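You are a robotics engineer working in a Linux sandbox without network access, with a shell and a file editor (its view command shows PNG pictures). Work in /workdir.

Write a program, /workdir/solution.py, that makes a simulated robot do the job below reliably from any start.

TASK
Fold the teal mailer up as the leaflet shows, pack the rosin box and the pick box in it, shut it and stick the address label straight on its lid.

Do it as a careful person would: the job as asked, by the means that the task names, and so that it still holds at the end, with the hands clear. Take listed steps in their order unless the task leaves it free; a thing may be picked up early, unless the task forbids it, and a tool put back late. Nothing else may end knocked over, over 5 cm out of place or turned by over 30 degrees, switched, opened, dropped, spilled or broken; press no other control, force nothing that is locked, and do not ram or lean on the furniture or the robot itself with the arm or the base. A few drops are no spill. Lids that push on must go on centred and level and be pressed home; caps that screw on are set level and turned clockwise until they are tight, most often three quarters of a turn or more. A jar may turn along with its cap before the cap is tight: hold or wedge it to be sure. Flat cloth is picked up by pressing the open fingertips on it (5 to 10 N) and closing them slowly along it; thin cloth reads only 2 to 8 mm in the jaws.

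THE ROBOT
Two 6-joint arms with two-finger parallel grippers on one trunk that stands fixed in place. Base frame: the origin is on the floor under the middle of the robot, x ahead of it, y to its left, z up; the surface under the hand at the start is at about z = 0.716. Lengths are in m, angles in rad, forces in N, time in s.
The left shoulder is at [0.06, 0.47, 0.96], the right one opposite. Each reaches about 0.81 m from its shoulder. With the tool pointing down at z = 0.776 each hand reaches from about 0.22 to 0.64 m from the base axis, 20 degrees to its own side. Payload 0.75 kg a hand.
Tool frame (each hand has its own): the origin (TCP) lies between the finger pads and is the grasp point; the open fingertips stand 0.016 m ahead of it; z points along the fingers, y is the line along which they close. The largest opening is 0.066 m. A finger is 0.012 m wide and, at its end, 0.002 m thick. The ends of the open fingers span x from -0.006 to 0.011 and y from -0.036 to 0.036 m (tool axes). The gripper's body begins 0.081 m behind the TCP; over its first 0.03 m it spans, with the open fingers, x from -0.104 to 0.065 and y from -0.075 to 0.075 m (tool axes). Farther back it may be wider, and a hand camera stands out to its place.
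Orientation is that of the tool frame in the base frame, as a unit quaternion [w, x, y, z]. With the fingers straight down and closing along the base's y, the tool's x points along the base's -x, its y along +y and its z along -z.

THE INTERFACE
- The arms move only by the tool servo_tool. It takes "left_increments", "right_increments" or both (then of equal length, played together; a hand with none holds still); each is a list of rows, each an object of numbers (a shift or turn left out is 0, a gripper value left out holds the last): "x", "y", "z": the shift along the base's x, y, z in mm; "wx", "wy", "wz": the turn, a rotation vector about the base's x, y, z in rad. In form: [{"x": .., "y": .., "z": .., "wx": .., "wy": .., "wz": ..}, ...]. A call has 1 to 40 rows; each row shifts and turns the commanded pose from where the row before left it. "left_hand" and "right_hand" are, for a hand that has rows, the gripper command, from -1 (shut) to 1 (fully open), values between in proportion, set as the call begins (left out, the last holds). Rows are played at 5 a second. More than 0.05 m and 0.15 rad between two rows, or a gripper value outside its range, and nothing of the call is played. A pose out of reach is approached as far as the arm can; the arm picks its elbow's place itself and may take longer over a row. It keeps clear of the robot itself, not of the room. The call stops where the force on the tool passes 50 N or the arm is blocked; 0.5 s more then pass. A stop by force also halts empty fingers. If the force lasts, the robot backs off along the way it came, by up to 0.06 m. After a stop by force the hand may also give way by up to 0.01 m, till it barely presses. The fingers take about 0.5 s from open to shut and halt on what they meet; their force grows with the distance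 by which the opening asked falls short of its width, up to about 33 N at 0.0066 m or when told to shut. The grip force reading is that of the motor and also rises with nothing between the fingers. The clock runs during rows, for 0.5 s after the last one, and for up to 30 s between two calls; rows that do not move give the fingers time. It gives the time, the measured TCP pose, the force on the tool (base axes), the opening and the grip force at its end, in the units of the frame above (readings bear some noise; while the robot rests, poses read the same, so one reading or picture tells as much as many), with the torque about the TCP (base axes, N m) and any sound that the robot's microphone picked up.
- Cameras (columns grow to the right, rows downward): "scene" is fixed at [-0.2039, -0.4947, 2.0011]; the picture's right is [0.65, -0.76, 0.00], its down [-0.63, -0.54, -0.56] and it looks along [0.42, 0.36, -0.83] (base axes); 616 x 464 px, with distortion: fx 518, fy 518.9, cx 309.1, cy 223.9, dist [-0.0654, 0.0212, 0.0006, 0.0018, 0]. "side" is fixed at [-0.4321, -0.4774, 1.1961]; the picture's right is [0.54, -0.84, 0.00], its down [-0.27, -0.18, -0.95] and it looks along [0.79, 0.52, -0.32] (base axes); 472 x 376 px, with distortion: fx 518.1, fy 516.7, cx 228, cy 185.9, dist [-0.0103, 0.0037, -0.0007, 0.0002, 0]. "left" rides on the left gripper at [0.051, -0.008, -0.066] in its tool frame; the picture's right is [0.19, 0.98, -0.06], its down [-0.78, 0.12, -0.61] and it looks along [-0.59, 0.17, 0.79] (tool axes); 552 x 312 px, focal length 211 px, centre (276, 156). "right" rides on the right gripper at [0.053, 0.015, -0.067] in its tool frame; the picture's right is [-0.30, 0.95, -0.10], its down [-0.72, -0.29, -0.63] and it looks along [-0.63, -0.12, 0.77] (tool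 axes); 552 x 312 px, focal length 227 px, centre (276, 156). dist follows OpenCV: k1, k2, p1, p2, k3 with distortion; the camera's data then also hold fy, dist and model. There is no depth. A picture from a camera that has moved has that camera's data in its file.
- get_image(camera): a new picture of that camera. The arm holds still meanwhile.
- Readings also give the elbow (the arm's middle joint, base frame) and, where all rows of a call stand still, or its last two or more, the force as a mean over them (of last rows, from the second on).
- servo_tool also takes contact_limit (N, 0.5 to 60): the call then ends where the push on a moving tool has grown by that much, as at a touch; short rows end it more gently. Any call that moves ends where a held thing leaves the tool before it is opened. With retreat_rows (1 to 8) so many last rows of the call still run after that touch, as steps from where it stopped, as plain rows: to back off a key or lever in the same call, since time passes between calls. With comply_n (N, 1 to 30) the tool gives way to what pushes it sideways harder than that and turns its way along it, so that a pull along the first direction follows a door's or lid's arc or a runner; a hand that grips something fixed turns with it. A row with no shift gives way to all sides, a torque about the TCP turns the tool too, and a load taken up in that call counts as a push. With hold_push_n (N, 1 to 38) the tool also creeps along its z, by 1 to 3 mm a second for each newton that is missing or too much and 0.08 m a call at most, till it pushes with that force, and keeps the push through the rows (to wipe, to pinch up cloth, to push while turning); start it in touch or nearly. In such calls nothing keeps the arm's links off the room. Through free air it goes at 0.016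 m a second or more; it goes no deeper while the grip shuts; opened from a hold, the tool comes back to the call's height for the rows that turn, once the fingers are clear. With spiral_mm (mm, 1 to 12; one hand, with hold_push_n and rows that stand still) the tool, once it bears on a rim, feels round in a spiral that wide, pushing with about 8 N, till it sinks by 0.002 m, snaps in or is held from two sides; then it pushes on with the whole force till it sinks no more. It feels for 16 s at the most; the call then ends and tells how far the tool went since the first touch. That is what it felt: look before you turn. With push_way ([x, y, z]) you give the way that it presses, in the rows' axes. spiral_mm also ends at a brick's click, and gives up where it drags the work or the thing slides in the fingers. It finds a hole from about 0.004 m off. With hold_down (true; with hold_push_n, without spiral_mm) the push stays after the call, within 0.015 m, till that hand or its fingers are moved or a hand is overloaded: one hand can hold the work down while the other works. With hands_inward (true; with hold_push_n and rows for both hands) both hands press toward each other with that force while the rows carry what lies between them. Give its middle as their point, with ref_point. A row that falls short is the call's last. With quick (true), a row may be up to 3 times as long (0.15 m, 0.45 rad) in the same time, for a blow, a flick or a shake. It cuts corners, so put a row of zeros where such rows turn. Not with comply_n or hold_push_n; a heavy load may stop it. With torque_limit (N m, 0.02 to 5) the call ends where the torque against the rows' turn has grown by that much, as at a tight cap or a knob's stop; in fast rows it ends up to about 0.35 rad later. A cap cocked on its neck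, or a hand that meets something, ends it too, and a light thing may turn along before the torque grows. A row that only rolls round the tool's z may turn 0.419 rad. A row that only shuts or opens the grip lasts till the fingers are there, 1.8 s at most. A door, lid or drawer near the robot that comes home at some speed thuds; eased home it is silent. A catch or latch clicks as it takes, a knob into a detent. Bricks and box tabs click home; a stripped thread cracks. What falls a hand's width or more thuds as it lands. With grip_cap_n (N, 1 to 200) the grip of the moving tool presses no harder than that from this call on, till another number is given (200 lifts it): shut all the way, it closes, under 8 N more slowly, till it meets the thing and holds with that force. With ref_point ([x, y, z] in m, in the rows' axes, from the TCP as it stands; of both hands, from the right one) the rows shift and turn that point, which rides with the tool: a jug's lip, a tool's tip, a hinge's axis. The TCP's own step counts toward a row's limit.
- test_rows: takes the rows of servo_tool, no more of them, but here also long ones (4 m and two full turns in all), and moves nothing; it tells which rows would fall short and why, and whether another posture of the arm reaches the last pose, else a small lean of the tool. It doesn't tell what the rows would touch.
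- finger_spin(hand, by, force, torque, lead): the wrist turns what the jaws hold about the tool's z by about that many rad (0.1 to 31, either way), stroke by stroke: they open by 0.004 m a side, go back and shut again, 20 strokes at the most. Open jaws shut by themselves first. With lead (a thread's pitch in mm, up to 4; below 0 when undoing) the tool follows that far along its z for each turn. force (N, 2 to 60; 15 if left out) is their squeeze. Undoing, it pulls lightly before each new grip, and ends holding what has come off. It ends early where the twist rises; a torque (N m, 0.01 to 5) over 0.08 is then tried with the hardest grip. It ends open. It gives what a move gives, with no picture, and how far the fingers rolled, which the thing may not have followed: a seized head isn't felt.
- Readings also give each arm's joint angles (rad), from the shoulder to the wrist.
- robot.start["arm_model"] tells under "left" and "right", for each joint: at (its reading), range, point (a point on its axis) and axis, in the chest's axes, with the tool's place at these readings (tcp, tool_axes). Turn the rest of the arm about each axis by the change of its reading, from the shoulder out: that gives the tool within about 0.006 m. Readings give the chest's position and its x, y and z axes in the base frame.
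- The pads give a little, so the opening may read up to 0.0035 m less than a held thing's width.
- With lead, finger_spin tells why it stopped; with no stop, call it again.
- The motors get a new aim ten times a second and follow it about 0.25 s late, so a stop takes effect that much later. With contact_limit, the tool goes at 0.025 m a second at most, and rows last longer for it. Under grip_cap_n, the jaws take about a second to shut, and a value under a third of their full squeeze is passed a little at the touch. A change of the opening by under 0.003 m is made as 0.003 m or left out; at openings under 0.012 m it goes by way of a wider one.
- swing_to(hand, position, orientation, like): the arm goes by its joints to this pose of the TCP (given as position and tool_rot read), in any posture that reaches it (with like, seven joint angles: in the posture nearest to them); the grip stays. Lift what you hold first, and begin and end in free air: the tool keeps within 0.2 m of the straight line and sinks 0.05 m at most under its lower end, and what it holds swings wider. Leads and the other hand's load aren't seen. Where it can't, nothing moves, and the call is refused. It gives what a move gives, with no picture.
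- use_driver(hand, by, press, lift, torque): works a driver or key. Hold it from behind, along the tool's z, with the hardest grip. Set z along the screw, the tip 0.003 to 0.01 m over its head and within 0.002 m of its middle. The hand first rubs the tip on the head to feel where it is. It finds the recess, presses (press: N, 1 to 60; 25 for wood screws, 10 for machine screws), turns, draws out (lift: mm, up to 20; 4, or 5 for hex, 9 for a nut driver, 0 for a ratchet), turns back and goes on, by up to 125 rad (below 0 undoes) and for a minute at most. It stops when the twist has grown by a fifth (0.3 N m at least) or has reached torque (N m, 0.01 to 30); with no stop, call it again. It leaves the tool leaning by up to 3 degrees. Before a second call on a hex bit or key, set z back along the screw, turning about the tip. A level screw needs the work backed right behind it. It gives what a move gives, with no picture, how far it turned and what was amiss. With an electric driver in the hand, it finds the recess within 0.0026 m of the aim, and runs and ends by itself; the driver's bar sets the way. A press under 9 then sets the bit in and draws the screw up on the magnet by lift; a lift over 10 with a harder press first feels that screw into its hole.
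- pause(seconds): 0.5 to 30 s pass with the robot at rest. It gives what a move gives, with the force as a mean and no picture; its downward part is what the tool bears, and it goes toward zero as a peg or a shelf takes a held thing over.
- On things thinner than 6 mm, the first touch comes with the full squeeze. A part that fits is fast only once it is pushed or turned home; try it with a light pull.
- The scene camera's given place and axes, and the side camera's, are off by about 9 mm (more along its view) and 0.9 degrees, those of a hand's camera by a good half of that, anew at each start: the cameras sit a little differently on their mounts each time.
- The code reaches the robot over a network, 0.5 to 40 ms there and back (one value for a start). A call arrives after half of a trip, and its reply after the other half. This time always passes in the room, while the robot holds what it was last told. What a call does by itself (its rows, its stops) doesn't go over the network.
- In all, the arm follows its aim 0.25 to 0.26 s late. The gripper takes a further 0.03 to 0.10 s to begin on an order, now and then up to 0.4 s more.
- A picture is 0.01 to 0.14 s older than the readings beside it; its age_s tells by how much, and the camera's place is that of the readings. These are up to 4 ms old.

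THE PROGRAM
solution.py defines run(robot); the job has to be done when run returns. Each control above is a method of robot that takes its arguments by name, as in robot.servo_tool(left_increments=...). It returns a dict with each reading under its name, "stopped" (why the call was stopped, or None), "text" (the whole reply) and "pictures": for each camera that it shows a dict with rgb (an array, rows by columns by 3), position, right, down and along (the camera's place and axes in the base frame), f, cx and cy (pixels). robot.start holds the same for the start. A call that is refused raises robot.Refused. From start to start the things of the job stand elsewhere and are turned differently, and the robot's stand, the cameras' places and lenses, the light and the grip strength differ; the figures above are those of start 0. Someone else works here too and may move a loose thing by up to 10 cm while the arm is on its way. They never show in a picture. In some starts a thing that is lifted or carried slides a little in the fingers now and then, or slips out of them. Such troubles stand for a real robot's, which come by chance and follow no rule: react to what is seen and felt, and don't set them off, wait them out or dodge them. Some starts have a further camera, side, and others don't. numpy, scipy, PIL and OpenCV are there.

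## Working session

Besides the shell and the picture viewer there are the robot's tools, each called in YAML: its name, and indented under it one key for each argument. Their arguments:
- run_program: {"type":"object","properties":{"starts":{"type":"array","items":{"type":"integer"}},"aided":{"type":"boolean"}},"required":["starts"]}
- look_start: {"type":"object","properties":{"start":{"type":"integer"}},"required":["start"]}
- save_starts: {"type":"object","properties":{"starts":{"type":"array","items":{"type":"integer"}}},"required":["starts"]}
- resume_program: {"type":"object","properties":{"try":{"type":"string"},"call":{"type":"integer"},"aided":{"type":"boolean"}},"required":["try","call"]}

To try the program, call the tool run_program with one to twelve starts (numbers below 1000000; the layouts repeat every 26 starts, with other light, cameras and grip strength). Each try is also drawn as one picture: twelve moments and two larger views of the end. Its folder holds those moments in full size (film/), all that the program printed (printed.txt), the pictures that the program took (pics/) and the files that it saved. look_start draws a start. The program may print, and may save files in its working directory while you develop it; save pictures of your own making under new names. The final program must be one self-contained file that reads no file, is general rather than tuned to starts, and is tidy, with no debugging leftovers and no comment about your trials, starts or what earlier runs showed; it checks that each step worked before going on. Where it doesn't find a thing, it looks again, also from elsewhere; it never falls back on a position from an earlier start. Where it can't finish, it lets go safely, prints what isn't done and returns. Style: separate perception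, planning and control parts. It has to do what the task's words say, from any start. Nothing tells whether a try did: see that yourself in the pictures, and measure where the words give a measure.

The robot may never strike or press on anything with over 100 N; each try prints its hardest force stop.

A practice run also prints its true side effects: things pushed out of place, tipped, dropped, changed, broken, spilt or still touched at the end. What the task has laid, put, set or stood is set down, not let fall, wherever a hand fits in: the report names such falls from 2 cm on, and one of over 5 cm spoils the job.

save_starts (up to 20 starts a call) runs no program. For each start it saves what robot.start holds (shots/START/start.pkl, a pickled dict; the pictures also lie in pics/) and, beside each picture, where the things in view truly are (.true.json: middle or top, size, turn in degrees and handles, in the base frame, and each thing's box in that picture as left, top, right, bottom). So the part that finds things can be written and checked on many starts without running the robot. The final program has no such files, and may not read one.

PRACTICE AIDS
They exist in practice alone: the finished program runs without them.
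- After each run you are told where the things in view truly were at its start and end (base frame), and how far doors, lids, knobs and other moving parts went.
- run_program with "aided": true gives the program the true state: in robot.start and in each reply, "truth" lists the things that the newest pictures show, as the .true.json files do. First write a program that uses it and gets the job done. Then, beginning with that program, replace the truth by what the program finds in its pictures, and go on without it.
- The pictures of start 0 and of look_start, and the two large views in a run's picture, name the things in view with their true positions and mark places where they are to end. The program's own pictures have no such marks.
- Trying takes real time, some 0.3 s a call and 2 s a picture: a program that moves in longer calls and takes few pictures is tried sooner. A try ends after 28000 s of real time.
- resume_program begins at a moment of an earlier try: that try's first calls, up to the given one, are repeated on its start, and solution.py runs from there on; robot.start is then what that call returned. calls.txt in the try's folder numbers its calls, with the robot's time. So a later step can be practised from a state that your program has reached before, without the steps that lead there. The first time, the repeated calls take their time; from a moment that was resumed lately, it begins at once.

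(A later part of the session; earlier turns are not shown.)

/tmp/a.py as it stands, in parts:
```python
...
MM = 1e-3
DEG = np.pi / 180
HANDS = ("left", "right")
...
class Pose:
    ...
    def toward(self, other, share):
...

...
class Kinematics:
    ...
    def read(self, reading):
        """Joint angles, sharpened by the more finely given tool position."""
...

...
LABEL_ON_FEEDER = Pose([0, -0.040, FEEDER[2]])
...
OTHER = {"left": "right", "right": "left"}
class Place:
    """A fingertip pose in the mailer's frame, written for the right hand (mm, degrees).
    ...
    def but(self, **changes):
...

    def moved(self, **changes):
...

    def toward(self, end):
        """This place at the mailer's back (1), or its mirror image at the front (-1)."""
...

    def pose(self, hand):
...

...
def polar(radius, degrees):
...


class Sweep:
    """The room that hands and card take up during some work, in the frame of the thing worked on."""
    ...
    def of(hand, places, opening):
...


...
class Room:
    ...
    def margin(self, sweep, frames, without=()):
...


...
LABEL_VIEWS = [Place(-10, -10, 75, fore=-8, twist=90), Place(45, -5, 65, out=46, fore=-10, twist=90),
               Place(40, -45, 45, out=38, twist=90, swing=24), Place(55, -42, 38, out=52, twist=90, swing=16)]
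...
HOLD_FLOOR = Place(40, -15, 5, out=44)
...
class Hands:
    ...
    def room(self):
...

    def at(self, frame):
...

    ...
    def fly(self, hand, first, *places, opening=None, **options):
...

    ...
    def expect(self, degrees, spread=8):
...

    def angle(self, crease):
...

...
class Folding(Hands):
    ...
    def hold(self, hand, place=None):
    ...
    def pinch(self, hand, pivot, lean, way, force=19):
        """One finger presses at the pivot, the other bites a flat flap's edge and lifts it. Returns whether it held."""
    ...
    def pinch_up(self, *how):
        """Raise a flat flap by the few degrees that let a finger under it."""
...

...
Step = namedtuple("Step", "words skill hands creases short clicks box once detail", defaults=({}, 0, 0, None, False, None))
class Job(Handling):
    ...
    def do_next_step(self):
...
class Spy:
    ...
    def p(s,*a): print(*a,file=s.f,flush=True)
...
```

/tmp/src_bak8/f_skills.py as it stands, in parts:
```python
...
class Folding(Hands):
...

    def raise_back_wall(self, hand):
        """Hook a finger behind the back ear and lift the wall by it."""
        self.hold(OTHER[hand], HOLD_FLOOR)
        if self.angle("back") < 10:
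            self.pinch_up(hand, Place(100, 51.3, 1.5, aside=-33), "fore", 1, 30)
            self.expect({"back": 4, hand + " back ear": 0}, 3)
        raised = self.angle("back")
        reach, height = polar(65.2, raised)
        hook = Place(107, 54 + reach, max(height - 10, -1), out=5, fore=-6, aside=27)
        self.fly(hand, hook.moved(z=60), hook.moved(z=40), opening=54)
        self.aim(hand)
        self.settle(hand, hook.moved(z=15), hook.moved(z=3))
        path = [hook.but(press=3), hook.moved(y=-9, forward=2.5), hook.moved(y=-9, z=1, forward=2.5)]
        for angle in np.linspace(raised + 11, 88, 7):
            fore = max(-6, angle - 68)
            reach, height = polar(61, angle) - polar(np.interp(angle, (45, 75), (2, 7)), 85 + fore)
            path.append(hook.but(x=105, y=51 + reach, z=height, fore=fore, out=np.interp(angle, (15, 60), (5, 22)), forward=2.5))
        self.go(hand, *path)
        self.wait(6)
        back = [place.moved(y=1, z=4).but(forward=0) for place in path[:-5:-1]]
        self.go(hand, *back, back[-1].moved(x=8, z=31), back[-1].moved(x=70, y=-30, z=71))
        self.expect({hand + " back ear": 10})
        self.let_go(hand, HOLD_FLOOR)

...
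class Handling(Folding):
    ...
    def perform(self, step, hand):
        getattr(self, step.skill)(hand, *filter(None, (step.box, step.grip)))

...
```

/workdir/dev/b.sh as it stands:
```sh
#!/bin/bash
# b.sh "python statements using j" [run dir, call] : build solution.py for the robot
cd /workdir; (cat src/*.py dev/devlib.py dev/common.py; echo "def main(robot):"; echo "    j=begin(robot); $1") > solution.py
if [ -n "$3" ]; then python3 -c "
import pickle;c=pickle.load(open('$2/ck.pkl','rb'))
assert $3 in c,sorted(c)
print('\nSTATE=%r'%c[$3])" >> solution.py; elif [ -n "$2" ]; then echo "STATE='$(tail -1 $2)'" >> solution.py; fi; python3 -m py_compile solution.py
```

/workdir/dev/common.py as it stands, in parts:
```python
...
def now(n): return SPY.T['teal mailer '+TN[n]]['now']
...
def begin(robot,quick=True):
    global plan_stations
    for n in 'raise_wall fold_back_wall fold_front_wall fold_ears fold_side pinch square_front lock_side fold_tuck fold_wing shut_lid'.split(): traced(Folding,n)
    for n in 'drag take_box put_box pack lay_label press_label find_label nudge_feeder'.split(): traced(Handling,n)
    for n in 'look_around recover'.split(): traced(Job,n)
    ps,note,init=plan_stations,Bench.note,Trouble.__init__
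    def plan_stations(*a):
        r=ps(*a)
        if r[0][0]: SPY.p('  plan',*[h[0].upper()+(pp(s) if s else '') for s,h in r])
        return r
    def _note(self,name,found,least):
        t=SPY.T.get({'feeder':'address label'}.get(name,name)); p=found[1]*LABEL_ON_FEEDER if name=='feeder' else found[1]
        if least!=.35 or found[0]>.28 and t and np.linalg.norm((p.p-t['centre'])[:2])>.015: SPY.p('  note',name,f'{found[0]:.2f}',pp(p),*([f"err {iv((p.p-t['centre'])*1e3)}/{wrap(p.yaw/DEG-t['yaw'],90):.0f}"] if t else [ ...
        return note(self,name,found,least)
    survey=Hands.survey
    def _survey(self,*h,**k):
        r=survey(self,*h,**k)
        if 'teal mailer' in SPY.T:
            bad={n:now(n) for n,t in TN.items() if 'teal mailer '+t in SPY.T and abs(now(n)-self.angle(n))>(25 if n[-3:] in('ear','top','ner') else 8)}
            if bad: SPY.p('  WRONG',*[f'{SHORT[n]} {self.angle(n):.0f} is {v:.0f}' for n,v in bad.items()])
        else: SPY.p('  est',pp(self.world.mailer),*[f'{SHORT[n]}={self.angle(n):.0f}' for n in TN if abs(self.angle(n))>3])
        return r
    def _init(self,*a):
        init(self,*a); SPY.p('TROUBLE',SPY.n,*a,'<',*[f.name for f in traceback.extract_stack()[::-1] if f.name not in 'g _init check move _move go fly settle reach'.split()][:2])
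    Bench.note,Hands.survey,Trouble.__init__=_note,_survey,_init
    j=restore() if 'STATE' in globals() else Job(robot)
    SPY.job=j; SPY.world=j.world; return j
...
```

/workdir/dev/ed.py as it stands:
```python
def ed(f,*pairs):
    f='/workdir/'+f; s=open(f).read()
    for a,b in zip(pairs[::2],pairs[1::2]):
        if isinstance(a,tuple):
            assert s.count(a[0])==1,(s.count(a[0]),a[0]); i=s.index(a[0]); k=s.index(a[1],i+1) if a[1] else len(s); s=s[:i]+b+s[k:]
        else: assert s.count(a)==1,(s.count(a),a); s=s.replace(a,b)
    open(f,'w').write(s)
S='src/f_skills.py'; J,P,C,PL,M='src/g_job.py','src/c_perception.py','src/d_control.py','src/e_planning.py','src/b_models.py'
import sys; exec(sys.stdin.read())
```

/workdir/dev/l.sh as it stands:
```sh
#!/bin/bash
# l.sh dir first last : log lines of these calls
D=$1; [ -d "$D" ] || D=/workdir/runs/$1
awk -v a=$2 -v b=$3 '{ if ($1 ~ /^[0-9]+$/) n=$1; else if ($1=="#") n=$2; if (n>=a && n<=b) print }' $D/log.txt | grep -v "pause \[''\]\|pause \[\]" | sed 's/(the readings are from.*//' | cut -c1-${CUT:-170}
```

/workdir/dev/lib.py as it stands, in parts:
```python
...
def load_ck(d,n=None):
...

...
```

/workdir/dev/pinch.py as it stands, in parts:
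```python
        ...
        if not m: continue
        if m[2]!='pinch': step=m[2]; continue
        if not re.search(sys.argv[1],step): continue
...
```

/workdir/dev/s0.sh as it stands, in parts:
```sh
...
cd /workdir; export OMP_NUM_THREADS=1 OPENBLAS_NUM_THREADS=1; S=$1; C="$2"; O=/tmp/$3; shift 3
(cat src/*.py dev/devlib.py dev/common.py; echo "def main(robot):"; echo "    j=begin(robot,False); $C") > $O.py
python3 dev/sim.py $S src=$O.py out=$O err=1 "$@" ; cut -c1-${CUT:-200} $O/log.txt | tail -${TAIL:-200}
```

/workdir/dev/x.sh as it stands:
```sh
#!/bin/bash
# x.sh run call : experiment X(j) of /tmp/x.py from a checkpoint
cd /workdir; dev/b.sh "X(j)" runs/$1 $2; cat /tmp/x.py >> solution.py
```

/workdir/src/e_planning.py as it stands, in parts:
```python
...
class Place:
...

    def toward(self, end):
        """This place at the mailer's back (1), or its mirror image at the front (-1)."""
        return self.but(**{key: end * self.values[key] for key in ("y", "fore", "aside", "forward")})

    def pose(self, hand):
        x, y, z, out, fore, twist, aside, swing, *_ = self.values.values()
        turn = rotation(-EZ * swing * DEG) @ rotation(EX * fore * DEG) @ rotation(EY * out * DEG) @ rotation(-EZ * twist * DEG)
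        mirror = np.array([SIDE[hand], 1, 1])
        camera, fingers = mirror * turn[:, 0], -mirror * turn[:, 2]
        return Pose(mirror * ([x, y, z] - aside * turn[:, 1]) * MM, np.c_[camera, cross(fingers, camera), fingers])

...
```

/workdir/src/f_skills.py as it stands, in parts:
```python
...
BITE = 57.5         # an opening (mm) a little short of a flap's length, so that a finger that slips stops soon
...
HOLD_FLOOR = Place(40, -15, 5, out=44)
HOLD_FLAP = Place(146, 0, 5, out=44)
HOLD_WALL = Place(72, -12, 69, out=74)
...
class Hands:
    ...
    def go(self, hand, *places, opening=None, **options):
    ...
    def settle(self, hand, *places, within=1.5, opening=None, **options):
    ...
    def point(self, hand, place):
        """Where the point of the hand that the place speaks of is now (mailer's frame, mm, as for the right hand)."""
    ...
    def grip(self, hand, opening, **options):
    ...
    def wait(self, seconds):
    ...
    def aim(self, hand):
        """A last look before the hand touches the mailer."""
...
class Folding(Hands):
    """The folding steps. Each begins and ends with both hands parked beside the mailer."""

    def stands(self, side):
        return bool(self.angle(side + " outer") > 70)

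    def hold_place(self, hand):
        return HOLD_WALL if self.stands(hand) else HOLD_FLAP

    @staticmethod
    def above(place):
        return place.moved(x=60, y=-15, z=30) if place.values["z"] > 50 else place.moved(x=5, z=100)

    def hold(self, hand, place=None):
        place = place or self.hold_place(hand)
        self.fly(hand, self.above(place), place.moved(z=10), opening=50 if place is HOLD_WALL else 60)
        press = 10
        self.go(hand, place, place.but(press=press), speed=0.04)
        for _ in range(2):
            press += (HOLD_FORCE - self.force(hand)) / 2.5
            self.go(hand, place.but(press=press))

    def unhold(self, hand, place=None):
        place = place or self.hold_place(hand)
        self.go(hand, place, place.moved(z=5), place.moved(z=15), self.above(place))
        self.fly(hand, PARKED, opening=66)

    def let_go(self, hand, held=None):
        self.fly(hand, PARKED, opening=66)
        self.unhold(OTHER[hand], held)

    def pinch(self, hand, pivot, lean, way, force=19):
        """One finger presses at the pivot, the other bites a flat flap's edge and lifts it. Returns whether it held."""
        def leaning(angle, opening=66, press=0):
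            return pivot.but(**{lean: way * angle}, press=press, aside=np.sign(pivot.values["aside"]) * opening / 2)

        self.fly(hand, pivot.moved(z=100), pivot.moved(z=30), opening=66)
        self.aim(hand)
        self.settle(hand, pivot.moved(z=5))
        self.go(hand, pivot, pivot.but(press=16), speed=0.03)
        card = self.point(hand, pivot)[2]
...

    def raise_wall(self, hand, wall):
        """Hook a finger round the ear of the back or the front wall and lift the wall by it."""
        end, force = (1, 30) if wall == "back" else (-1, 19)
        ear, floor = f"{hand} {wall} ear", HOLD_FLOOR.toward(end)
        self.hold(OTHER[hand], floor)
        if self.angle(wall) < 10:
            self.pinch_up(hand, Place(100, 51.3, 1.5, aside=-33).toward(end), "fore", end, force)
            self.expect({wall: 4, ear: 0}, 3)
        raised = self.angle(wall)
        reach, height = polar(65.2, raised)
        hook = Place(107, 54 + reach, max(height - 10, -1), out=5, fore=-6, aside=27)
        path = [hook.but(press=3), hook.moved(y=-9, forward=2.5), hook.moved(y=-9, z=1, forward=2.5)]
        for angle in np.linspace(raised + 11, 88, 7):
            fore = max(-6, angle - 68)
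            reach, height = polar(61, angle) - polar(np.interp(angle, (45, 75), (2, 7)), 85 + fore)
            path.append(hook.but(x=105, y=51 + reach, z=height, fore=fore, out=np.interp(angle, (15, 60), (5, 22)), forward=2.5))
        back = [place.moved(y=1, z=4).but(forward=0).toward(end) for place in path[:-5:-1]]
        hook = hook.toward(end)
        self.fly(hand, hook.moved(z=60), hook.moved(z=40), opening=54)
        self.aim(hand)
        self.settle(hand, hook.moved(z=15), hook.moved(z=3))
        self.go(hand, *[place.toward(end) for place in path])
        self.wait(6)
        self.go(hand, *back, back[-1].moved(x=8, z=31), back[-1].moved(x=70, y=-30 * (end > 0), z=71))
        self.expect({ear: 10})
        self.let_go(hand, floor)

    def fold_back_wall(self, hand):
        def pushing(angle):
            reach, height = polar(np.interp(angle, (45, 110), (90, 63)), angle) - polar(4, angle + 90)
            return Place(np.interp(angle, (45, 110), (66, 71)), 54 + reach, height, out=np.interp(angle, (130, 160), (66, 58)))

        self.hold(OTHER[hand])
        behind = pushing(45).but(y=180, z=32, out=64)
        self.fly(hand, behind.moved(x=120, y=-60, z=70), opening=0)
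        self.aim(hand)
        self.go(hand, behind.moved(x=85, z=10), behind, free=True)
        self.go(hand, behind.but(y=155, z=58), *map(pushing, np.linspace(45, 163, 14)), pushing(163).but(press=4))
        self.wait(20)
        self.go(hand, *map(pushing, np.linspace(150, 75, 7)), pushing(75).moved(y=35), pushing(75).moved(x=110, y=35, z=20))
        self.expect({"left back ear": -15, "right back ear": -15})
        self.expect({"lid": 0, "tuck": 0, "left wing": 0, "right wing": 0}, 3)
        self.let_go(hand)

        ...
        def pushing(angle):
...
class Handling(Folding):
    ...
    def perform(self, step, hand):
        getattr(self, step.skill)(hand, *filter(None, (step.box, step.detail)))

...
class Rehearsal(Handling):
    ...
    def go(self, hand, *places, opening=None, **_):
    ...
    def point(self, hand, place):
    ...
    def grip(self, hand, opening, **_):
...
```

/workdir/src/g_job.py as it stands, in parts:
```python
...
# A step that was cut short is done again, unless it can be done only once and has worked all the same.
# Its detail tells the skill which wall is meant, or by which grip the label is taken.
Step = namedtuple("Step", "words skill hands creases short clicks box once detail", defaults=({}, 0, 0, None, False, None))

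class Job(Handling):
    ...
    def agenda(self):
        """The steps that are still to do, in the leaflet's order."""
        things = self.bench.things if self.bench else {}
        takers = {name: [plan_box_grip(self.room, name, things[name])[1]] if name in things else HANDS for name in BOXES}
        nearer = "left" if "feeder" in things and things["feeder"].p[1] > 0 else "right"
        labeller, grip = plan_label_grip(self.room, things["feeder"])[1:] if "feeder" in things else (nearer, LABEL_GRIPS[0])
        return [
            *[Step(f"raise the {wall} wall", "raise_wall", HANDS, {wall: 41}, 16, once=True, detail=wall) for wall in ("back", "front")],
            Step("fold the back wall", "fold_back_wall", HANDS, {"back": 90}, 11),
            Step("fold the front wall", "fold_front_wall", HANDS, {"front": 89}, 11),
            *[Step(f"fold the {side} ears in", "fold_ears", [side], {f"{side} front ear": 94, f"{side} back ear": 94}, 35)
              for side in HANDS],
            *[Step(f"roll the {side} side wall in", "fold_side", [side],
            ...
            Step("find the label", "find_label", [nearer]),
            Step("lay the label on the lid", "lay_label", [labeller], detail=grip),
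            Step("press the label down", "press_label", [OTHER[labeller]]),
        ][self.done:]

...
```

```bash
cd /workdir && sed -i "s/if m\[2\]!='pinch': step=m\[2\]; continue/if m[2]!='pinch': step='x_'+l.split()[-1] if m[2]=='raise_wall' else m[2]; continue/" dev/pinch.py; python3 dev/pinch.py front 089 | cut -c1-150; python3 dev/pinch.py back 089 | cut -c1-150
```

```text
089/41 157 fr r | 100,-85,2 | 1  | -2,1,25 | 104,-85,0 58.8 | 103,-82,13 15,-13,28 w 57.8 front=22 RFE=10 
089/41 170 fr r | 100,-85,1 | 1  | -3,1,23 | 104,-85,0 58.6 | 103,-81,13 13,-13,26 w 57.6 front=28 RFE=7 
089/41 183 fr r | 101,-85,1 | 1  | -4,-1,23 | 102,-84,0 59.3 | 102,-81,13 10,-11,23 w 58.1 front=34 RFE=2 
089/42 148 fr l | -100,-85,2 | 1  | 5,4,15 | -102,-85,1 59.8 | -102,-81,13 -9,-13,31 w 57.8 front=23 LFE=8 
089/42 160 fr l | -100,-84,2 | 1  | 5,4,22 | -102,-85,1 60.2 | -101,-81,13 -9,-13,29 w 57.7 front=29 LFE=5 355,76,719/-99
089/42 172 fr l | -99,-84,3 | 2  | 5,3,17 | -101,-84,1 60.0 | -100,-80,14 -9,-14,30 w 57.4 front=35 
089/43 149 fr l | -101,-86,1 | 1  | 4,1,18 | -103,-85,0 59.3 | -102,-81,13 -10,-13,26 w 58.1 front=23 LFE=6 
089/43 161 fr l | -100,-85,1 | 0  | 4,2,20 | -103,-85,0 58.9 | -102,-81,13 -12,-12,27 w 57.4 front=29 LFE=8 373,41,730/-92
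089/43 173 fr l | -101,-86,2 | 1  | 7,5,20 | -103,-85,0 59.3 | -101,-81,12 -11,-11,27 w 57.4 front=32 LFE=6 
089/44 133 fr l | -100,-84,2 | 1  | 4,3,17 | -102,-85,0 63.2 | -102,-81,13 -11,-13,29 w 59.8 front=24 LFE=7 384,20,713/-95
089/47 155 fr l | -101,-86,2 | 1  | 3,2,24 | -102,-86,0 59.7 | -101,-80,12 -11,-15,29 w 54.4 M383,59,723/-100 384,58,723/-101
089/47 167 fr l | -100,-85,2 | 1  | 4,3,20 | -103,-86,0 59.3 | -102,-82,12 -10,-17,30 w 57.8 front=22 LFE=10 
089/47 180 fr l | -100,-85,1 | 0  | 4,1,21 | -103,-85,0 58.5 | -102,-82,12 -12,-17,30 w 57.1 front=29 LFE=7 384,57,723/-101
089/48 148 fr l | -101,-85,1 | 1  | 3,1,22 | -102,-86,0 59.6 | -101,-81,12 -8,-13,28 w 55.6  374,65,714/-100
089/48 160 fr l | -100,-85,2 | 1  | 3,2,29 | -102,-86,0 59.2 | -102,-82,13 -9,-15,28 w 58.0 front=24 LFE=6 374,64,714/-100
089/48 172 fr l | -101,-86,1 | 0  | 3,5,15 | -103,-91,-2 64.4 | -102,-84,10 -8,-13,25 w 54.4 front=14 379,66,736/-101/tilt13
089/50 181 fr l | -101,-85,2 | 1  | 5,4,20 | -103,-84,0 59.5 | -102,-80,12 -10,-9,23 w 55.0 front=1 375,-3,729/-91
089/50 193 fr l | -102,-85,1 | 0  | 2,1,24 | -104,-84,-1 60.2 | -103,-81,13 -15,-12,27 w 59.2 front=25 LFE=8 376,-4,729/-91
089/51 149 fr r | 101,-85,2 | 0  | -2,2,20 | 104,-84,0 59.9 | 103,-81,13 10,-14,28 w 58.8 front=24 RFE=7 354,9,716/-76
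089/71 144 fr l | -100,-86,2 | 1  | 6,2,18 | -103,-86,0 58.8 | -102,-82,12 -7,-12,25 w 55.1  378,76,723/-95
089/71 156 fr l | -100,-84,2 | 1  | 4,3,27 | -103,-85,0 59.8 | -103,-81,13 -8,-13,28 w 58.8 front=24 LFE=8 378,76,723/-95
089/75 138 fr l | -101,-85,2 | 1  | 4,2,21 | -104,-85,0 59.7 | -104,-82,13 -12,-16,29 w 57.8 front=22 LFE=10 395,41,727/-97
089/75 150 fr l | -100,-85,2 | 0  | 4,4,19 | -103,-86,0 59.5 | -103,-82,12 -11,-14,29 w 56.8 front=28 LFE=7 
089/75 162 fr l | -100,-85,2 | 0  | 4,1,23 | -104,-86,0 60.0 | -103,-82,13 -9,-14,27 w 57.0 front=31 LFE=6 395,41,727/-98
089/41 101 ba r | 99,86,2 | 0  | 0,4,36 | 99,84,-1 61.9 | 104,73,11 -11,13,12 w 55.7 back=1 RBE=1 344,32,721/-81
089/41 114 ba r | 100,84,1 | 0 7,-10,15 | -2,3,39 | 99,83,-1 62.4 | 103,76,12 -12,15,12 w 61.0 back=26 RBE=4 343,31,721/-82
089/42 115 ba r | 100,84,2 | 0 9,-6,14 | -4,2,38 | 99,83,0 61.7 | 100,80,13 -19,11,13 w 60.5 back=25 RBE=6 354,76,719/-99
089/43 115 ba r | 99,84,2 | 1 9,-9,15 | -4,5,36 | 100,84,-1 64.2 | 103,76,13 -13,13,14 w 61.6 back=25 RBE=3 372,41,730/-92
089/44 99 ba l | -100,86,2 | 1 -7,-11,14 | 3,6,40 | -100,85,0 61.4 | -104,76,13 11,15,12 w 60.5 back=24 LBE=3 384,23,713/-96
089/47 101 ba r | 101,84,0 | 0 12,-9,14 | 0,2,32 | 101,84,-1 62.2 | 103,77,11 -14,8,12 w 57.1 back=2 368,56,723/-101
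089/47 113 ba r | 101,84,0 | -1 10,-7,15 | 0,3,36 | 101,83,-2 63.1 | 103,79,12 -13,9,15 w 61.5 back=27 RBE=7 367,55,723/-102
089/48 115 ba r | 100,84,1 | 0 10,-8,17 | -6,6,36 | 100,83,0 62.4 | 103,76,13 -14,8,15 w 61.2 back=25 RBE=4 372,65,714/-99
089/50 111 ba l | -100,84,2 | 1 -11,-12,15 | -3,-2,37 | -99,84,0 62.1 | -104,74,13 11,9,15 w 57.9 back=1 370,-40,729/-89
089/50 124 ba l | -101,83,0 | -1 -10,-11,13 | -1,0,36 | -100,84,-1 62.7 | -105,75,12 10,9,16 w 60.8 back=26 LBE=6 368,-39,729/-87
089/51 115 ba r | 101,85,2 | 1 6,-14,16 | -3,2,30 | 99,86,0 64.3 | 107,73,13 -8,15,15 w 60.1 back=24 RBE=3 350,7,716/-76
089/71 111 ba l | -101,83,1 | 1 -6,-13,19 | -3,1,39 | -100,84,0 62.9 | -106,74,13 7,14,14 w 61.5 back=25 LBE=4 379,79,723/-96
089/75 105 ba l | -101,84,2 | 1 -6,-12,14 | -2,0,37 | -101,84,0 62.2 | -107,73,13 7,15,13 w 60.7 back=24 LBE=4 395,44,727/-98
```

```bash
cd /workdir && python3 dev/ed.py <<'E'
ed(S,('''        end, force = (1, 30) if''','''        raised = self.angle(wall)'''),'''        end = 1 if wall == "back" else -1
        ear, floor = f"{hand} {wall} ear", HOLD_FLOOR.toward(end)
        if wall == "back":
            self.hold(OTHER[hand], floor)
        if self.angle(wall) < 10:
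            self.pinch_up(hand, Place(99.5, 51.3, 1.5, aside=-33).toward(end), "fore", end, PINCH_PRESS[wall])
            self.expect({wall: 5, ear: 0}, 3)
        if wall == "front":
            self.hold(OTHER[hand], floor)
''','def pinch(self, hand, pivot, lean, way, force=19):','def pinch(self, hand, pivot, lean, way, force):',
'''twist=-90, aside=33), "out", -1)''','''twist=-90, aside=33), "out", -1, PINCH_PRESS["side"])''',
'''HOLD_FORCE = 38 ''','''PINCH_PRESS = {"back": 30, "front": 19, "side": 19}
HOLD_FORCE = 38 ''','''                self.at(label).fly(hand, place, opening=66)
                views''','''                with suppress(Trouble):
                    self.at(label).fly(hand, place, opening=66)
                views''')
ed(PL,('LABEL_VIEWS = ','\n\n\ndef plan_label_views'),'''LABEL_VIEWS = [Place(-10, -10, 75, fore=-8, twist=90), Place(45, -5, 65, out=46, fore=-10, twist=90),
               Place(20, 10, 75, out=32, fore=-14, twist=90), Place(40, -45, 45, out=38, twist=90, swing=24),
               Place(55, -42, 38, out=52, twist=90, swing=16)]''','[label])[0], 0))[:2]','[label])[0], 16 * MM))[:2]')
E
cat > /tmp/t1.py <<'E'
exec(open('dev/lib.py').read())
for d,n in (('runs/086_start45',570),('runs/086_start49',638),('runs/089_start44',None),('runs/089_start41',None),('runs/086_start26',None)):
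    T,j=load_ck(d,n); f=j.bench.things['feeder']; room=j.room
    print([[round(room.margin(Sweep.of(h,[p],66),[f*LABEL_ON_FEEDER])[0]*1e3) for h in HANDS] for p in LABEL_VIEWS])
E
python3 /tmp/t1.py; cat > /tmp/x.py <<'E'

def X(j):
    j.do_next_step()
E
dev/x.sh 089_start50 177
```

```text
[[-25, 74], [-25, 4], [-25, 44], [41, 2], [31, -12]]
[[-25, 62], [-25, -14], [-25, 21], [36, -1], [31, -22]]
[[-25, 74], [-25, 41], [-25, 56], [-25, 41], [-32, 31]]
[[-25, 74], [-25, 41], [-25, 53], [-25, 41], [-28, 31]]
[[-25, 74], [-25, 41], [-25, 56], [-25, 41], [-29, 31]]
```

resume_program:
  try: "089_start50"
  call: 177
  aided: true

```text
start 50: the program ran to its end; ended at 910 s after 298 calls; force stops 0; side effects: none; picture: runs/090_start50/film.png
truly, at the start (base frame, m): teal mailer middle [0.315, -0.035, 0.729], turned -116.0 degrees; rosin box middle [0.33, 0.259, 0.738], turned -90.0 degrees; teal mailer inside top [0.319, -0.036, 0.73], turned -116.0 degrees; pick box middle [0.422, 0.28, 0.738], turned 9.0 degrees; address label middle [0.341, -0.385, 0.802], turned -74.0 degrees; teal mailer right back ear middle [0.34, -0.174, 0.729], turned to 0.0 degrees (shut 90.0, open 0.0); teal mailer right lid wing middle [0.42, -0.204, 0.729], turned to 0.0 degrees (shut 90.0, open 0.0); teal mailer back wall middle [0.392, -0.073, 0.729], turned to -0.0 degrees (shut 90.0, open 0.0); teal mailer lid middle [0.467, -0.11, 0.729], turned to -0.0 degrees (shut 90.0, open 0.0); teal mailer right outer wall middle [0.259, -0.146, 0.729], turned to -0.0 degrees (shut 90.0, open 0.0); teal mailer right wall top middle [0.244, -0.178, 0.729], turned to 0.0 degrees (shut 90.0, open 0.0); label feeder middle [0.38, -0.374, 0.765], turned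 -74.0 degrees; teal mailer right inner wall middle [0.228, -0.208, 0.729], turned to 0.0 degrees (shut 90.0, open 0.0); teal mailer tuck flap middle [0.539, -0.146, 0.729], turned to -0.0 degrees (shut 90.0, open 0.0); teal mailer left inner wall middle [0.402, 0.139, 0.729], turned to 0.0 degrees (shut 90.0, open 0.0); teal mailer right front ear middle [0.189, -0.099, 0.729], turned to -0.0 degrees (shut 90.0, open 0.0)
truly, at the end (base frame, m): teal mailer middle [0.367, -0.004, 0.729], turned -91.0 degrees; rosin box middle [0.266, 0.331, 0.738], turned -92.0 degrees; teal mailer inside top [0.371, -0.004, 0.73], turned -91.0 degrees; pick box middle [0.448, 0.33, 0.738], turned 8.0 degrees; address label middle [0.341, -0.385, 0.802], turned -74.0 degrees; teal mailer right front ear middle [0.291, -0.116, 0.752], turned to -0.8 degrees (shut 90.0, open 0.0); teal mailer right inner wall middle [0.363, -0.198, 0.729], turned to -0.0 degrees (shut 90.0, open 0.0); teal mailer left front ear middle [0.297, 0.112, 0.752], turned to 1.0 degrees (shut 90.0, open 0.0); teal mailer left inner wall middle [0.371, 0.19, 0.729], turned to -0.0 degrees (shut 90.0, open 0.0); teal mailer right wall top middle [0.364, -0.164, 0.729], turned to 0.3 degrees (shut 90.0, open 0.0); teal mailer left wall top middle [0.371, 0.156, 0.729], turned to 0.3 degrees (shut 90.0, open 0.0); teal mailer right outer wall middle [0.364, -0.129, 0.729], turned to 0.0 degrees (shut 90.0, open 0.0); teal mailer left outer wall middle [0.37, 0.121, 0.729], turned to 0.0 degrees (shut 90.0, open 0.0); label feeder middle [0.38, -0.374, 0.765], turned -74.0 degrees; teal mailer right back ear middle [0.442, -0.119, 0.748], turned to 0.0 degrees (shut 90.0, open 0.0); teal mailer left back ear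 middle [0.445, 0.108, 0.75], turned to 7.2 degrees (shut 90.0, open 0.0)
truly, parts that move: teal mailer right back ear turns from 90 (shut) to 0 (open) degrees: 0 at the start, 0 to 0 on the way, 0 at the end; teal mailer right lid wing turns from 90 (shut) to 0 (open) degrees: 0 at the start, 0 to 0 on the way, -0 at the end; teal mailer back wall turns from 90 (shut) to 0 (open) degrees: -0 at the start, -0 to 84.5 on the way, 38.8 at the end; teal mailer lid turns from 90 (shut) to 0 (open) degrees: -0 at the start, -1.8 to -0 on the way, -0.5 at the end; teal mailer right outer wall turns from 90 (shut) to 0 (open) degrees: -0 at the start, -0 to 0.1 on the way, 0 at the end; teal mailer right wall top turns from 90 (shut) to 0 (open) degrees: 0 at the start, 0 to 0.3 on the way, 0.3 at the end; teal mailer right inner wall turns from 90 (shut) to 0 (open) degrees: 0 at the start, 0 to 0 on the way, -0 at the end; teal mailer tuck flap turns from 90 (shut) to 0 (open) degrees: -0 at the start, -0 to -0 on the way, -0 at the end
Trying again to raise the front wall: the front crease is at 1 degrees.
Trying again to raise the front wall: the front crease is at 23 degrees.
Trying again to raise the front wall: the front crease is at 22 degrees.
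Trying again to raise the front wall: the front crease is at 22 degrees.
```

```bash
cd /workdir && d=$(ls -d runs/* | tail -1); cut -c1-130 $d/log.txt | head -32; CUT=150 dev/l.sh 089_start71 312 350 | grep -v "^  see"
```

```text
# 177 raise_wall left front
# 177 pinch left fore
178 L -99,-84,31 w65.9 | back=40 LBE=7 LW=-1? M373,-2,729/-90 R266,331,738/-92 P448,330,738/8 A341,-385,802/-74
  see 718/869 718/870 err 0,1/-0.2
182 L -100,-85,6 |
183 L -100,-85,2 F8,2,21 | back=39
184 L -103,-87,1 e-4,-3,2 | M372,1,729/-90
185 L -104,-88,0 e-5,-4,0 F2,1,22 |
186 L -105,-87,0 e-6,-2,0 F1,1,23 w60.5 | M370,1,729/-91
187 L -100,-78,12 F-7,-8,21 w56.0 | M376,-2,729/-89
188 L -100,-78,12 F-8,-6,23 |
189 L -98,-79,75 w65.9 | M380,-4,729/-89
# 189 pinch left fore
190 L -100,-85,32 |
  see 722/862 725/861 err 0,1/-0.2
194 L -99,-85,8 |
195 L -100,-85,1 F8,4,20 |
196 L -102,-86,1 e-3,-2,2 | M379,-1,729/-89
197 L -103,-87,0 e-4,-3,0 F2,0,23 | M378,-1,729/-89
198 L -104,-86,0 e-4,-2,0 F1,1,24 w61.4 | M377,-1,729/-90
199 L -100,-78,12 F-7,-7,20 w57.3 | LFE=1 M382,-3,729/-88
200 L -100,-78,12 F-8,-7,21 |
201 L -99,-77,76 e1,2,2 w65.9 | M386,-5,729/-89
# 201 pinch left fore
202 L -101,-86,31 e-2,-1,0 |
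  see 723/861 724/862 err 0,1/0.4
206 L -99,-84,6 |
207 L -100,-85,1 F5,3,16 | M385,-4,729/-89
208 L -102,-86,0 e-3,-1,1 | M384,-2,729/-89
209 L -103,-87,0 e-4,-3,-1 F1,1,18 | M383,-2,729/-89
210 L -104,-86,0 e-4,-2,0 F0,0,21 w62.7 | M382,-1,729/-89
211 L -100,-79,12 e0,-2,-1 F-8,-7,23 w57.6 | M386,-4,729/-88
312 L -196,-2,1 e-4,-2,1 F0,1,20 w66.0 |
313 L -194,-3,1 e-2,-3,1 F4,3,20 w59.8 | M417,17,723/-82
314 L -186,0,13 F-10,-7,26 w59.2 | LI=23 M420,12,723/-82
315 L -186,0,13 F-11,-6,27 |
316 L -184,1,75 e2,1,1 w66.0 | LI=6 M422,9,723/-82
317 L -194,-8,52 |
318 R 146,0,15 w59.8 |
319 R 146,0,5 F2,-1,19 | M423,10,723/-82
320 R 146,1,5 F1,-3,26 | M424,10,723/-82
321 R 146,1,5 F3,-8,33 | M424,10,723/-83
325 L -195,-8,5 |
326 L -52,-10,106 | M425,10,723/-83
327 L -206,-20,138 | back=83 LI=38
328 L -200,17,60 e0,2,-2 w13.9 |
329 L -66,13,60 e-4,-2,-14 | back=84 LBE=99
330 L -64,12,54 e-2,-3,-14 F-3,-10,23 w12.6 | back=93 LBE=102 M429,10,723/-84
332 L -211,-15,144 w13.9 | back=89
# 332 square_front left
333 L -38,-59,52 e-3,-3,-2 w43.9 | LBE=94
334 L -34,-49,53 | lid=1
335 L -119,-49,128 | LI=37
# 335 lock_side left
336 L -158,-4,65 w50.0 |
337 L -74,-2,40 |
338 L -87,-2,26 w42.2 |
339 L -92,-2,28 e0,0,2 w33.0 |
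340 L -95,-3,27 w25.8 |
341 L -94,-2,33 e1,0,7 w7.5 | front=85 LFE=84 RO=2 M429,10,726/-84/tilt2
342 L -97,-2,26 e-2,0,0 w9.2 | LFE=82 M429,10,723/-84
343 L -103,2,21 e-8,4,-6 | LFE=75
344 L -101,2,20 e-6,5,-6 | LFE=78
345 L -101,2,20 e-6,5,-6 |
346 L -100,2,20 e-6,5,-6 |
347 L -100,2,20 e-6,5,-6 F-10,-2,18 |
348 L -94,2,34 e0,5,4 w6.8 | front=92 LFE=83 RO=4 M429,10,730/-84/tilt4
349 L -87,-4,33 e2,-1,1 w39.8 | front=90 M429,10,723/-84
350 L -130,-21,121 |
TROUBLE 350 the tabs did not click into their slots < lock_side fold_side
# 350 recover
```

```bash
cd /workdir && d=runs/090_start50; python3 dev/pinch.py front 090 | cut -c1-140; grep -E -B2 "^[0-9]+ [LR] -?10[2-9],-[123][0-9],4" $d/log.txt | cut -c1-130; grep -E "^[0-9]+ [LR] -?[34][0-9],1[0-9],[0-9] " $d/log.txt | cut -c1-100 | tail -6; grep -n "def finger_outline" -A16 src/b_models.py; grep -n "ear" src/b_models.py
```

```text
090/50 177 fr l | -100,-85,2 | 1  | 2,1,22 | -105,-87,0 60.5 | -100,-78,12 -7,-8,21 w 56.0 M376,-2,729/-89 380,-4,729/-89
090/50 189 fr l | -100,-85,1 | 1  | 2,0,23 | -104,-86,0 61.4 | -100,-78,12 -7,-7,20 w 57.3 LFE=1 386,-5,729/-89
090/50 201 fr l | -100,-85,1 | 0  | 1,1,18 | -104,-86,0 62.7 | -100,-79,12 -8,-7,23 w 57.6 M386,-4,729/-88 389,-6,729/-88
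090/50 273 fr r | 101,-85,2 | 1  | -2,-2,25 | 104,-87,0 61.8 | 100,-78,13 6,-7,24 w 60.5 front=24 RFE=5 374,0,729/-91
222 L -106,-92,6 |
223 L -106,-91,6 |
224 L -106,-23,46 e-1,7,1 | M391,-7,729/-89
--
296 R 108,-93,4 |
297 R 109,-94,4 e2,-2,-1 |
298 R 106,-23,46 e1,7,1 | front=19 RFE=-1 M383,2,729/-87
--
356 L -105,-88,18 | M370,-3,729/-91
357 L -108,-89,17 |
358 L -106,-22,47 e-1,8,2 | M373,-4,729/-92
--
  see 654/857 652/854 err 0,1/-0.2
406 L -107,-88,21 |
407 L -106,-24,46 e-1,6,2 | M379,-4,729/-94
--
  see 647/860 645/853 err -1,0/0.1
465 L -107,-88,19 |
466 L -105,-27,46 e0,3,1 w54.4 | front=88 LFE=12 M368,-3,729/-92
399 R 41,14,5 F-1,-1,15 |
400 R 41,15,5 F1,-1,29 |
401 R 41,16,5 F0,-4,26 | M374,-3,729/-92
458 R 40,15,5 F1,1,17 | M367,-2,729/-91
459 R 41,16,5 F-1,0,27 |
460 R 41,16,5 F-3,-1,32 |
109:def finger_outline(opening):
110-    """Points, tangents and outward directions of the fingers' edges, in the tool frame."""
111-    rows = []
112-    for side in (1, -1):
113-        y = opening / 2 - 0.18 * MM
114-        for back in np.arange(3, 36, 2) * MM:
115-            z = 16 * MM - back
116-            rows.append(([-2.17 * MM - 0.343 * back, side * (y + 0.089 * back), z],
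117-                         [-0.343, side * 0.089, -1], [-1, 0, 0]))
118-            rows.append(([7.8 * MM + 0.202 * back, side * (y + 0.88 * MM + 0.429 * back), z],
119-                         [0.202, side * 0.429, -1], [1, side, 0.3]))
120-        rows += [([x, side * y, 16 * MM], [1, 0, 0], [0, 0, 1]) for x in np.linspace(0, 5.8, 6) * MM]
121-    return tuple(np.array(column, float) for column in zip(*rows))
122-
123-
124-def hand_hull(opening):
125-    """Points on the outside of a hand, in the fingertips' frame."""
47:        """Joint angles near the seed that give the pose, or None."""
70:        """How far the joints are from the nearest limit."""
81:        forearm = outward * np.sin(slope + bend)[..., None] + EZ * np.cos(slope + bend)[..., None]
82:        hinge, flexion = cross(forearm, turns[..., 2]), angle_between(forearm, turns[..., 2])
98:        forearm = points[4] - points[2]
100:                 (0.32, points[2] + 0.35 * forearm, 3), (0.41, points[2] + 0.83 * forearm, 4),
164:    ear = [(90, 57), (134, 57), (138, 61), (138, 98.5), (113.5, 113), (90, 114.5)]
167:                ("front ear", "front", [(x, -y) for x, y in ear]),
168:                ("back ear", "back", ear),
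191:DECK = (0.352, 1.3, 0.830)  # the block that bears the arms, around the base frame's origin
```

```bash
cd /workdir && python3 - <<'E'
import re
old=open('/tmp/src_bak8/f_skills.py').read(); s=open('src/f_skills.py').read()
rb=old[old.index('    def raise_back_wall'):old.index('    def fold_back_wall')]
rf='''    @staticmethod
    def pushing_front(angle):
        reach, height = polar(61, angle) - polar(13, max(angle, 60)) - polar(1.5, angle + 90)
        return Place(-5, -52 - reach, height, out=8, fore=np.interp(angle, (30, 150), (5, 30)), aside=-22)

    def raise_front_wall(self, hand):
        """Hook a finger before the wall and lift it, near the holding hand so that the blank does not swivel."""
        if self.angle("front") < 10:
            self.pinch_up(hand, Place(99, -51.3, 1.5, aside=33), "fore", -1)
            self.expect({"front": 6}, 4)
        raised = self.angle("front")
        reach, height = polar(61, raised)
        hook = Place(55, -60.3 - reach, max(height - 13, -1), out=8, fore=5, aside=-33)
        path = [self.pushing_front(angle).but(x=55, aside=-33, forward=-1) for angle in np.linspace(raised + 19, 85, 7)]
        self.hold(OTHER[hand], HOLD_MIDDLE)
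        self.fly(hand, hook.moved(z=60), opening=66)
        self.aim(hand)
        self.settle(hand, hook.moved(z=20), hook.moved(z=3))
        self.go(hand, hook.but(press=3), hook.moved(y=12, forward=-1.5), *path, speed=0.1)
        self.wait(4)
        self.go(hand, path[-1].but(y=-70, z=55), path[-1].but(y=-78, z=75), path[-1].but(x=150, y=-80, z=100), speed=0.1)
        self.let_go(hand, HOLD_MIDDLE)

'''
s=s[:s.index('    def raise_wall')]+rb+rf+s[s.index('    def fold_back_wall'):]
open('src/f_skills.py','w').write(s)
E
python3 dev/ed.py <<'E'
ed(S,('''        def pushing(angle):
            reach, height = polar(61, angle) - polar(13''','''        self.hold(OTHER[hand])
        for _ in range(3):'''),'''        pushing = self.pushing_front
''','lean, way, force):','lean, way, force=19):',', PINCH_PRESS["side"])',')','''PINCH_PRESS = {"back": 30, "front": 19, "side": 19}
''','','''HOLD_FLAP = ''','''HOLD_MIDDLE = Place(0, 15, 5, out=44)
HOLD_FLAP = ''')
ed(PL,('    def toward(self, end):','    def pose(self, hand):\n        x, y, z, out'),'')
ed(J,('''            *[Step(f"raise the {wall} wall"''','''            Step("fold the back wall"'''),'''            Step("raise the back wall", "raise_back_wall", HANDS, {"back": 41}, 16, once=True),
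            Step("raise the front wall", "raise_front_wall", HANDS, {"front": 41}, 16, once=True),
''','once detail"','once grip"','detail=grip)','grip=grip)','''# Its detail tells the skill which wall is meant, or by which grip the label is taken.''','''# The step that lays the label also names the grip by which it is taken.''')
ed(S,'(step.box, step.detail)','(step.box, step.grip)')
ed('dev/common.py',"'raise_wall fold","'raise_back_wall raise_front_wall fold")
E
cat > /tmp/x.py <<'E'

def xp(self, hand, pivot, lean, way, force=19, dl=0.2, cap=9, shift=3, top=10, bite=BITE, pre=0, dwell=0):
    def leaning(angle, opening=66, press=0):
        return pivot.but(**{lean: way * angle}, press=press, aside=np.sign(pivot.values["aside"]) * opening / 2)
    self.fly(hand, pivot.moved(z=60), pivot.moved(z=30), opening=66)
    self.aim(hand)
    self.settle(hand, pivot.moved(z=5))
    self.go(hand, pivot, pivot.but(press=16), speed=0.03)
    card = self.point(hand, pivot)[2]
    self.go(hand, leaning(-4.2, press=16))
    table = self.point(hand, leaning(0, -66))[2]
    raw=(table - card) / 66 / DEG
    level = np.clip(raw, -3.2, -2) + dl
    self.go(hand, leaning(level, press=15), leaning(level, press=force))
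    z=[self.point(hand, leaning(0, o))[2] for o in (66,-66)]
    w0=self.grip(hand, bite, grip_cap_n=cap)
    if dwell: self.wait(dwell)
    lifting = [leaning(level + lift, 61, force + lift) for lift in (0.3, 0.6, 0.9, 1.2)]
    pivot = pivot.moved(**{"y": -shift * way} if lean == "fore" else {"x": -shift})
    self.go(hand, *lifting, *[leaning(angle, 61, force + 1) for angle in range(top)])
    opening = self.grip(hand, bite); a=now('front')
    self.go(hand, leaning(top, press=8), leaning(top), leaning(top).moved(z=5), leaning(top).moved(z=40), opening=66, grip_cap_n=200)
    return f"raw {raw:.1f} z {z[0]-card:.1f} {z[1]-table:.1f} w {w0:.1f} {opening:.1f} front {a:.0f} -> {now('front'):.1f}"
def X(j):
    P=Place(99, -51.3, 1.5, aside=33)
    for k in ({},dict(dl=-0.6),dict(force=26),dict(shift=0),dict(cap=13),dict(shift=-2),dict(force=26,cap=13),dict(force=26,dl=-.6),dict(force=26,shift=0),{}):
        r=xp(j,'left',P,'fore',-1,**k); SPY.p('RES',k,r)
        if now('front')>0.6:
            F=Place(60,-100,1.5); j.go('left',F.moved(z=30),F,F.but(press=6),opening=0); j.wait(2); j.go('left',F.moved(z=30))
E
dev/x.sh 089_start50 177
```

```text
(no output)
```

resume_program:
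  try: "089_start50"
  call: 177
  aided: true

```text
start 50: the program ran to its end; ended at 545 s after 128 calls; force stops 0; side effects: none; picture: runs/091_start50/film.png
truly, at the start (base frame, m): teal mailer middle [0.315, -0.035, 0.729], turned -116.0 degrees; rosin box middle [0.33, 0.259, 0.738], turned -90.0 degrees; teal mailer inside top [0.319, -0.036, 0.73], turned -116.0 degrees; pick box middle [0.422, 0.28, 0.738], turned 9.0 degrees; address label middle [0.341, -0.385, 0.802], turned -74.0 degrees; teal mailer right back ear middle [0.34, -0.174, 0.729], turned to 0.0 degrees (shut 90.0, open 0.0); teal mailer right lid wing middle [0.42, -0.204, 0.729], turned to 0.0 degrees (shut 90.0, open 0.0); teal mailer back wall middle [0.392, -0.073, 0.729], turned to -0.0 degrees (shut 90.0, open 0.0); teal mailer lid middle [0.467, -0.11, 0.729], turned to -0.0 degrees (shut 90.0, open 0.0); teal mailer right outer wall middle [0.259, -0.146, 0.729], turned to -0.0 degrees (shut 90.0, open 0.0); teal mailer right wall top middle [0.244, -0.178, 0.729], turned to 0.0 degrees (shut 90.0, open 0.0); label feeder middle [0.38, -0.374, 0.765], turned -74.0 degrees; teal mailer right inner wall middle [0.228, -0.208, 0.729], turned to 0.0 degrees (shut 90.0, open 0.0); teal mailer tuck flap middle [0.539, -0.146, 0.729], turned to -0.0 degrees (shut 90.0, open 0.0); teal mailer left inner wall middle [0.402, 0.139, 0.729], turned to 0.0 degrees (shut 90.0, open 0.0); teal mailer right front ear middle [0.189, -0.099, 0.729], turned to -0.0 degrees (shut 90.0, open 0.0)
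truly, at the end (base frame, m): teal mailer middle [0.396, -0.001, 0.729], turned -88.0 degrees; rosin box middle [0.266, 0.331, 0.738], turned -92.0 degrees; teal mailer inside top [0.4, -0.001, 0.73], turned -88.0 degrees; pick box middle [0.448, 0.33, 0.738], turned 8.0 degrees; address label middle [0.341, -0.385, 0.802], turned -74.0 degrees; teal mailer left front ear middle [0.308, 0.11, 0.729], turned to 1.0 degrees (shut 90.0, open 0.0); teal mailer left outer wall middle [0.391, 0.124, 0.729], turned to -0.0 degrees (shut 90.0, open 0.0); teal mailer front wall middle [0.311, -0.004, 0.729], turned to 0.0 degrees (shut 90.0, open 0.0); teal mailer left wall top middle [0.39, 0.159, 0.729], turned to 0.3 degrees (shut 90.0, open 0.0); teal mailer left inner wall middle [0.389, 0.193, 0.729], turned to 0.0 degrees (shut 90.0, open 0.0); teal mailer left back ear middle [0.467, 0.115, 0.75], turned to 7.2 degrees (shut 90.0, open 0.0); teal mailer back wall middle [0.474, 0.002, 0.749], turned to 38.8 degrees (shut 90.0, open 0.0); teal mailer right front ear middle [0.316, -0.117, 0.729], turned to 0.0 degrees (shut 90.0, open 0.0); teal mailer right inner wall middle [0.402, -0.195, 0.729], turned to -0.0 degrees (shut 90.0, open 0.0); teal mailer right wall top middle [0.401, -0.161, 0.729], turned to 0.1 degrees (shut 90.0, open 0.0); label feeder middle [0.38, -0.374, 0.765], turned -74.0 degrees
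truly, parts that move: teal mailer right back ear turns from 90 (shut) to 0 (open) degrees: 0 at the start, 0 to 0 on the way, 0 at the end; teal mailer right lid wing turns from 90 (shut) to 0 (open) degrees: 0 at the start, 0 to 0 on the way, 0 at the end; teal mailer back wall turns from 90 (shut) to 0 (open) degrees: -0 at the start, -0 to 39.5 on the way, 38.8 at the end; teal mailer lid turns from 90 (shut) to 0 (open) degrees: -0 at the start, -0 to -0 on the way, -0 at the end; teal mailer right outer wall turns from 90 (shut) to 0 (open) degrees: -0 at the start, -0 to -0 on the way, -0 at the end; teal mailer right wall top turns from 90 (shut) to 0 (open) degrees: 0 at the start, 0 to 0.1 on the way, 0.1 at the end; teal mailer right inner wall turns from 90 (shut) to 0 (open) degrees: 0 at the start, 0 to 0 on the way, -0 at the end; teal mailer tuck flap turns from 90 (shut) to 0 (open) degrees: -0 at the start, -0 to -0 on the way, -0 at the end
```

```bash
cd /workdir && d=$(ls -d runs/* | tail -1); grep -E "RES|TROU|EXC" $d/log.txt | cut -c1-130
```

```text
RES {} raw -2.7 z -0.9 -0.2 w 61.1 60.5 front 11 -> 0.1
RES {'dl': -0.6} raw -2.2 z -0.0 -0.3 w 62.1 61.8 front 12 -> 0.1
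RES {'force': 26} raw -2.3 z -0.8 -0.2 w 60.8 60.5 front 11 -> 0.1
RES {'shift': 0} raw -2.1 z -0.0 0.4 w 63.0 62.4 front 12 -> 0.0
RES {'cap': 13} raw -2.6 z -0.6 -0.1 w 59.8 59.5 front 11 -> 0.0
RES {'shift': -2} raw -2.8 z -0.7 -0.0 w 62.1 61.4 front 12 -> 0.0
RES {'force': 26, 'cap': 13} raw -2.6 z -0.8 -0.1 w 61.8 61.1 front 12 -> 0.0
RES {'force': 26, 'dl': -0.6} raw -2.4 z -0.6 -0.5 w 61.8 61.4 front 12 -> 0.1
RES {'force': 26, 'shift': 0} raw -2.8 z -0.8 -0.1 w 61.4 61.1 front 12 -> 0.0
RES {} raw -2.4 z -0.4 0.3 w 61.1 60.8 front 11 -> 0.0
```

```bash
cd /workdir && python3 - <<'E'
s=open('/tmp/x.py').read()
s=s.replace("""    opening = self.grip(hand, bite); a=now('front')
""","""    o=[f"{self.world.opening[hand]*1e3:.1f}/{now('front'):.0f}"]
    for t in (16,22):
        self.go(hand, *[leaning(angle, 61, force + 1) for angle in range(top,t+1)]); top=t
        o.append(f"{self.world.opening[hand]*1e3:.1f}/{now('front'):.0f}")
    o.append(str(self.point(hand,leaning(0,self.world.opening[hand]*1e3)).round(1)))
""").replace("""{opening:.1f} front {a:.0f} ->""","""{' '.join(o)} ->""")
s=s[:s.index('    for k in (')]+"""    for x,k in ((99.5,{}),(99.5,dict(shift=0)),(99.5,dict(force=26,cap=13)),(97,{}),(102,{}),(99.5,dict(cap=6)),(99.5,dict(force=14)),(99.5,dict(dl=1)),(99.5,dict(shift=6)),(99.5,{})):
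        r=xp(j,'left',P.but(x=x),'fore',-1,**k); SPY.p('RES',x,k,r)
        if now('front')>0.6:
            F=Place(60,-100,1.5); j.go('left',F.moved(z=30),F,F.but(press=6),opening=0); j.wait(8); j.go('left',F.moved(z=30)); SPY.p('RES   flat',now('front'))
"""
open('/tmp/x.py','w').write(s)
E
dev/x.sh 089_start50 177
```

```text
(no output)
```

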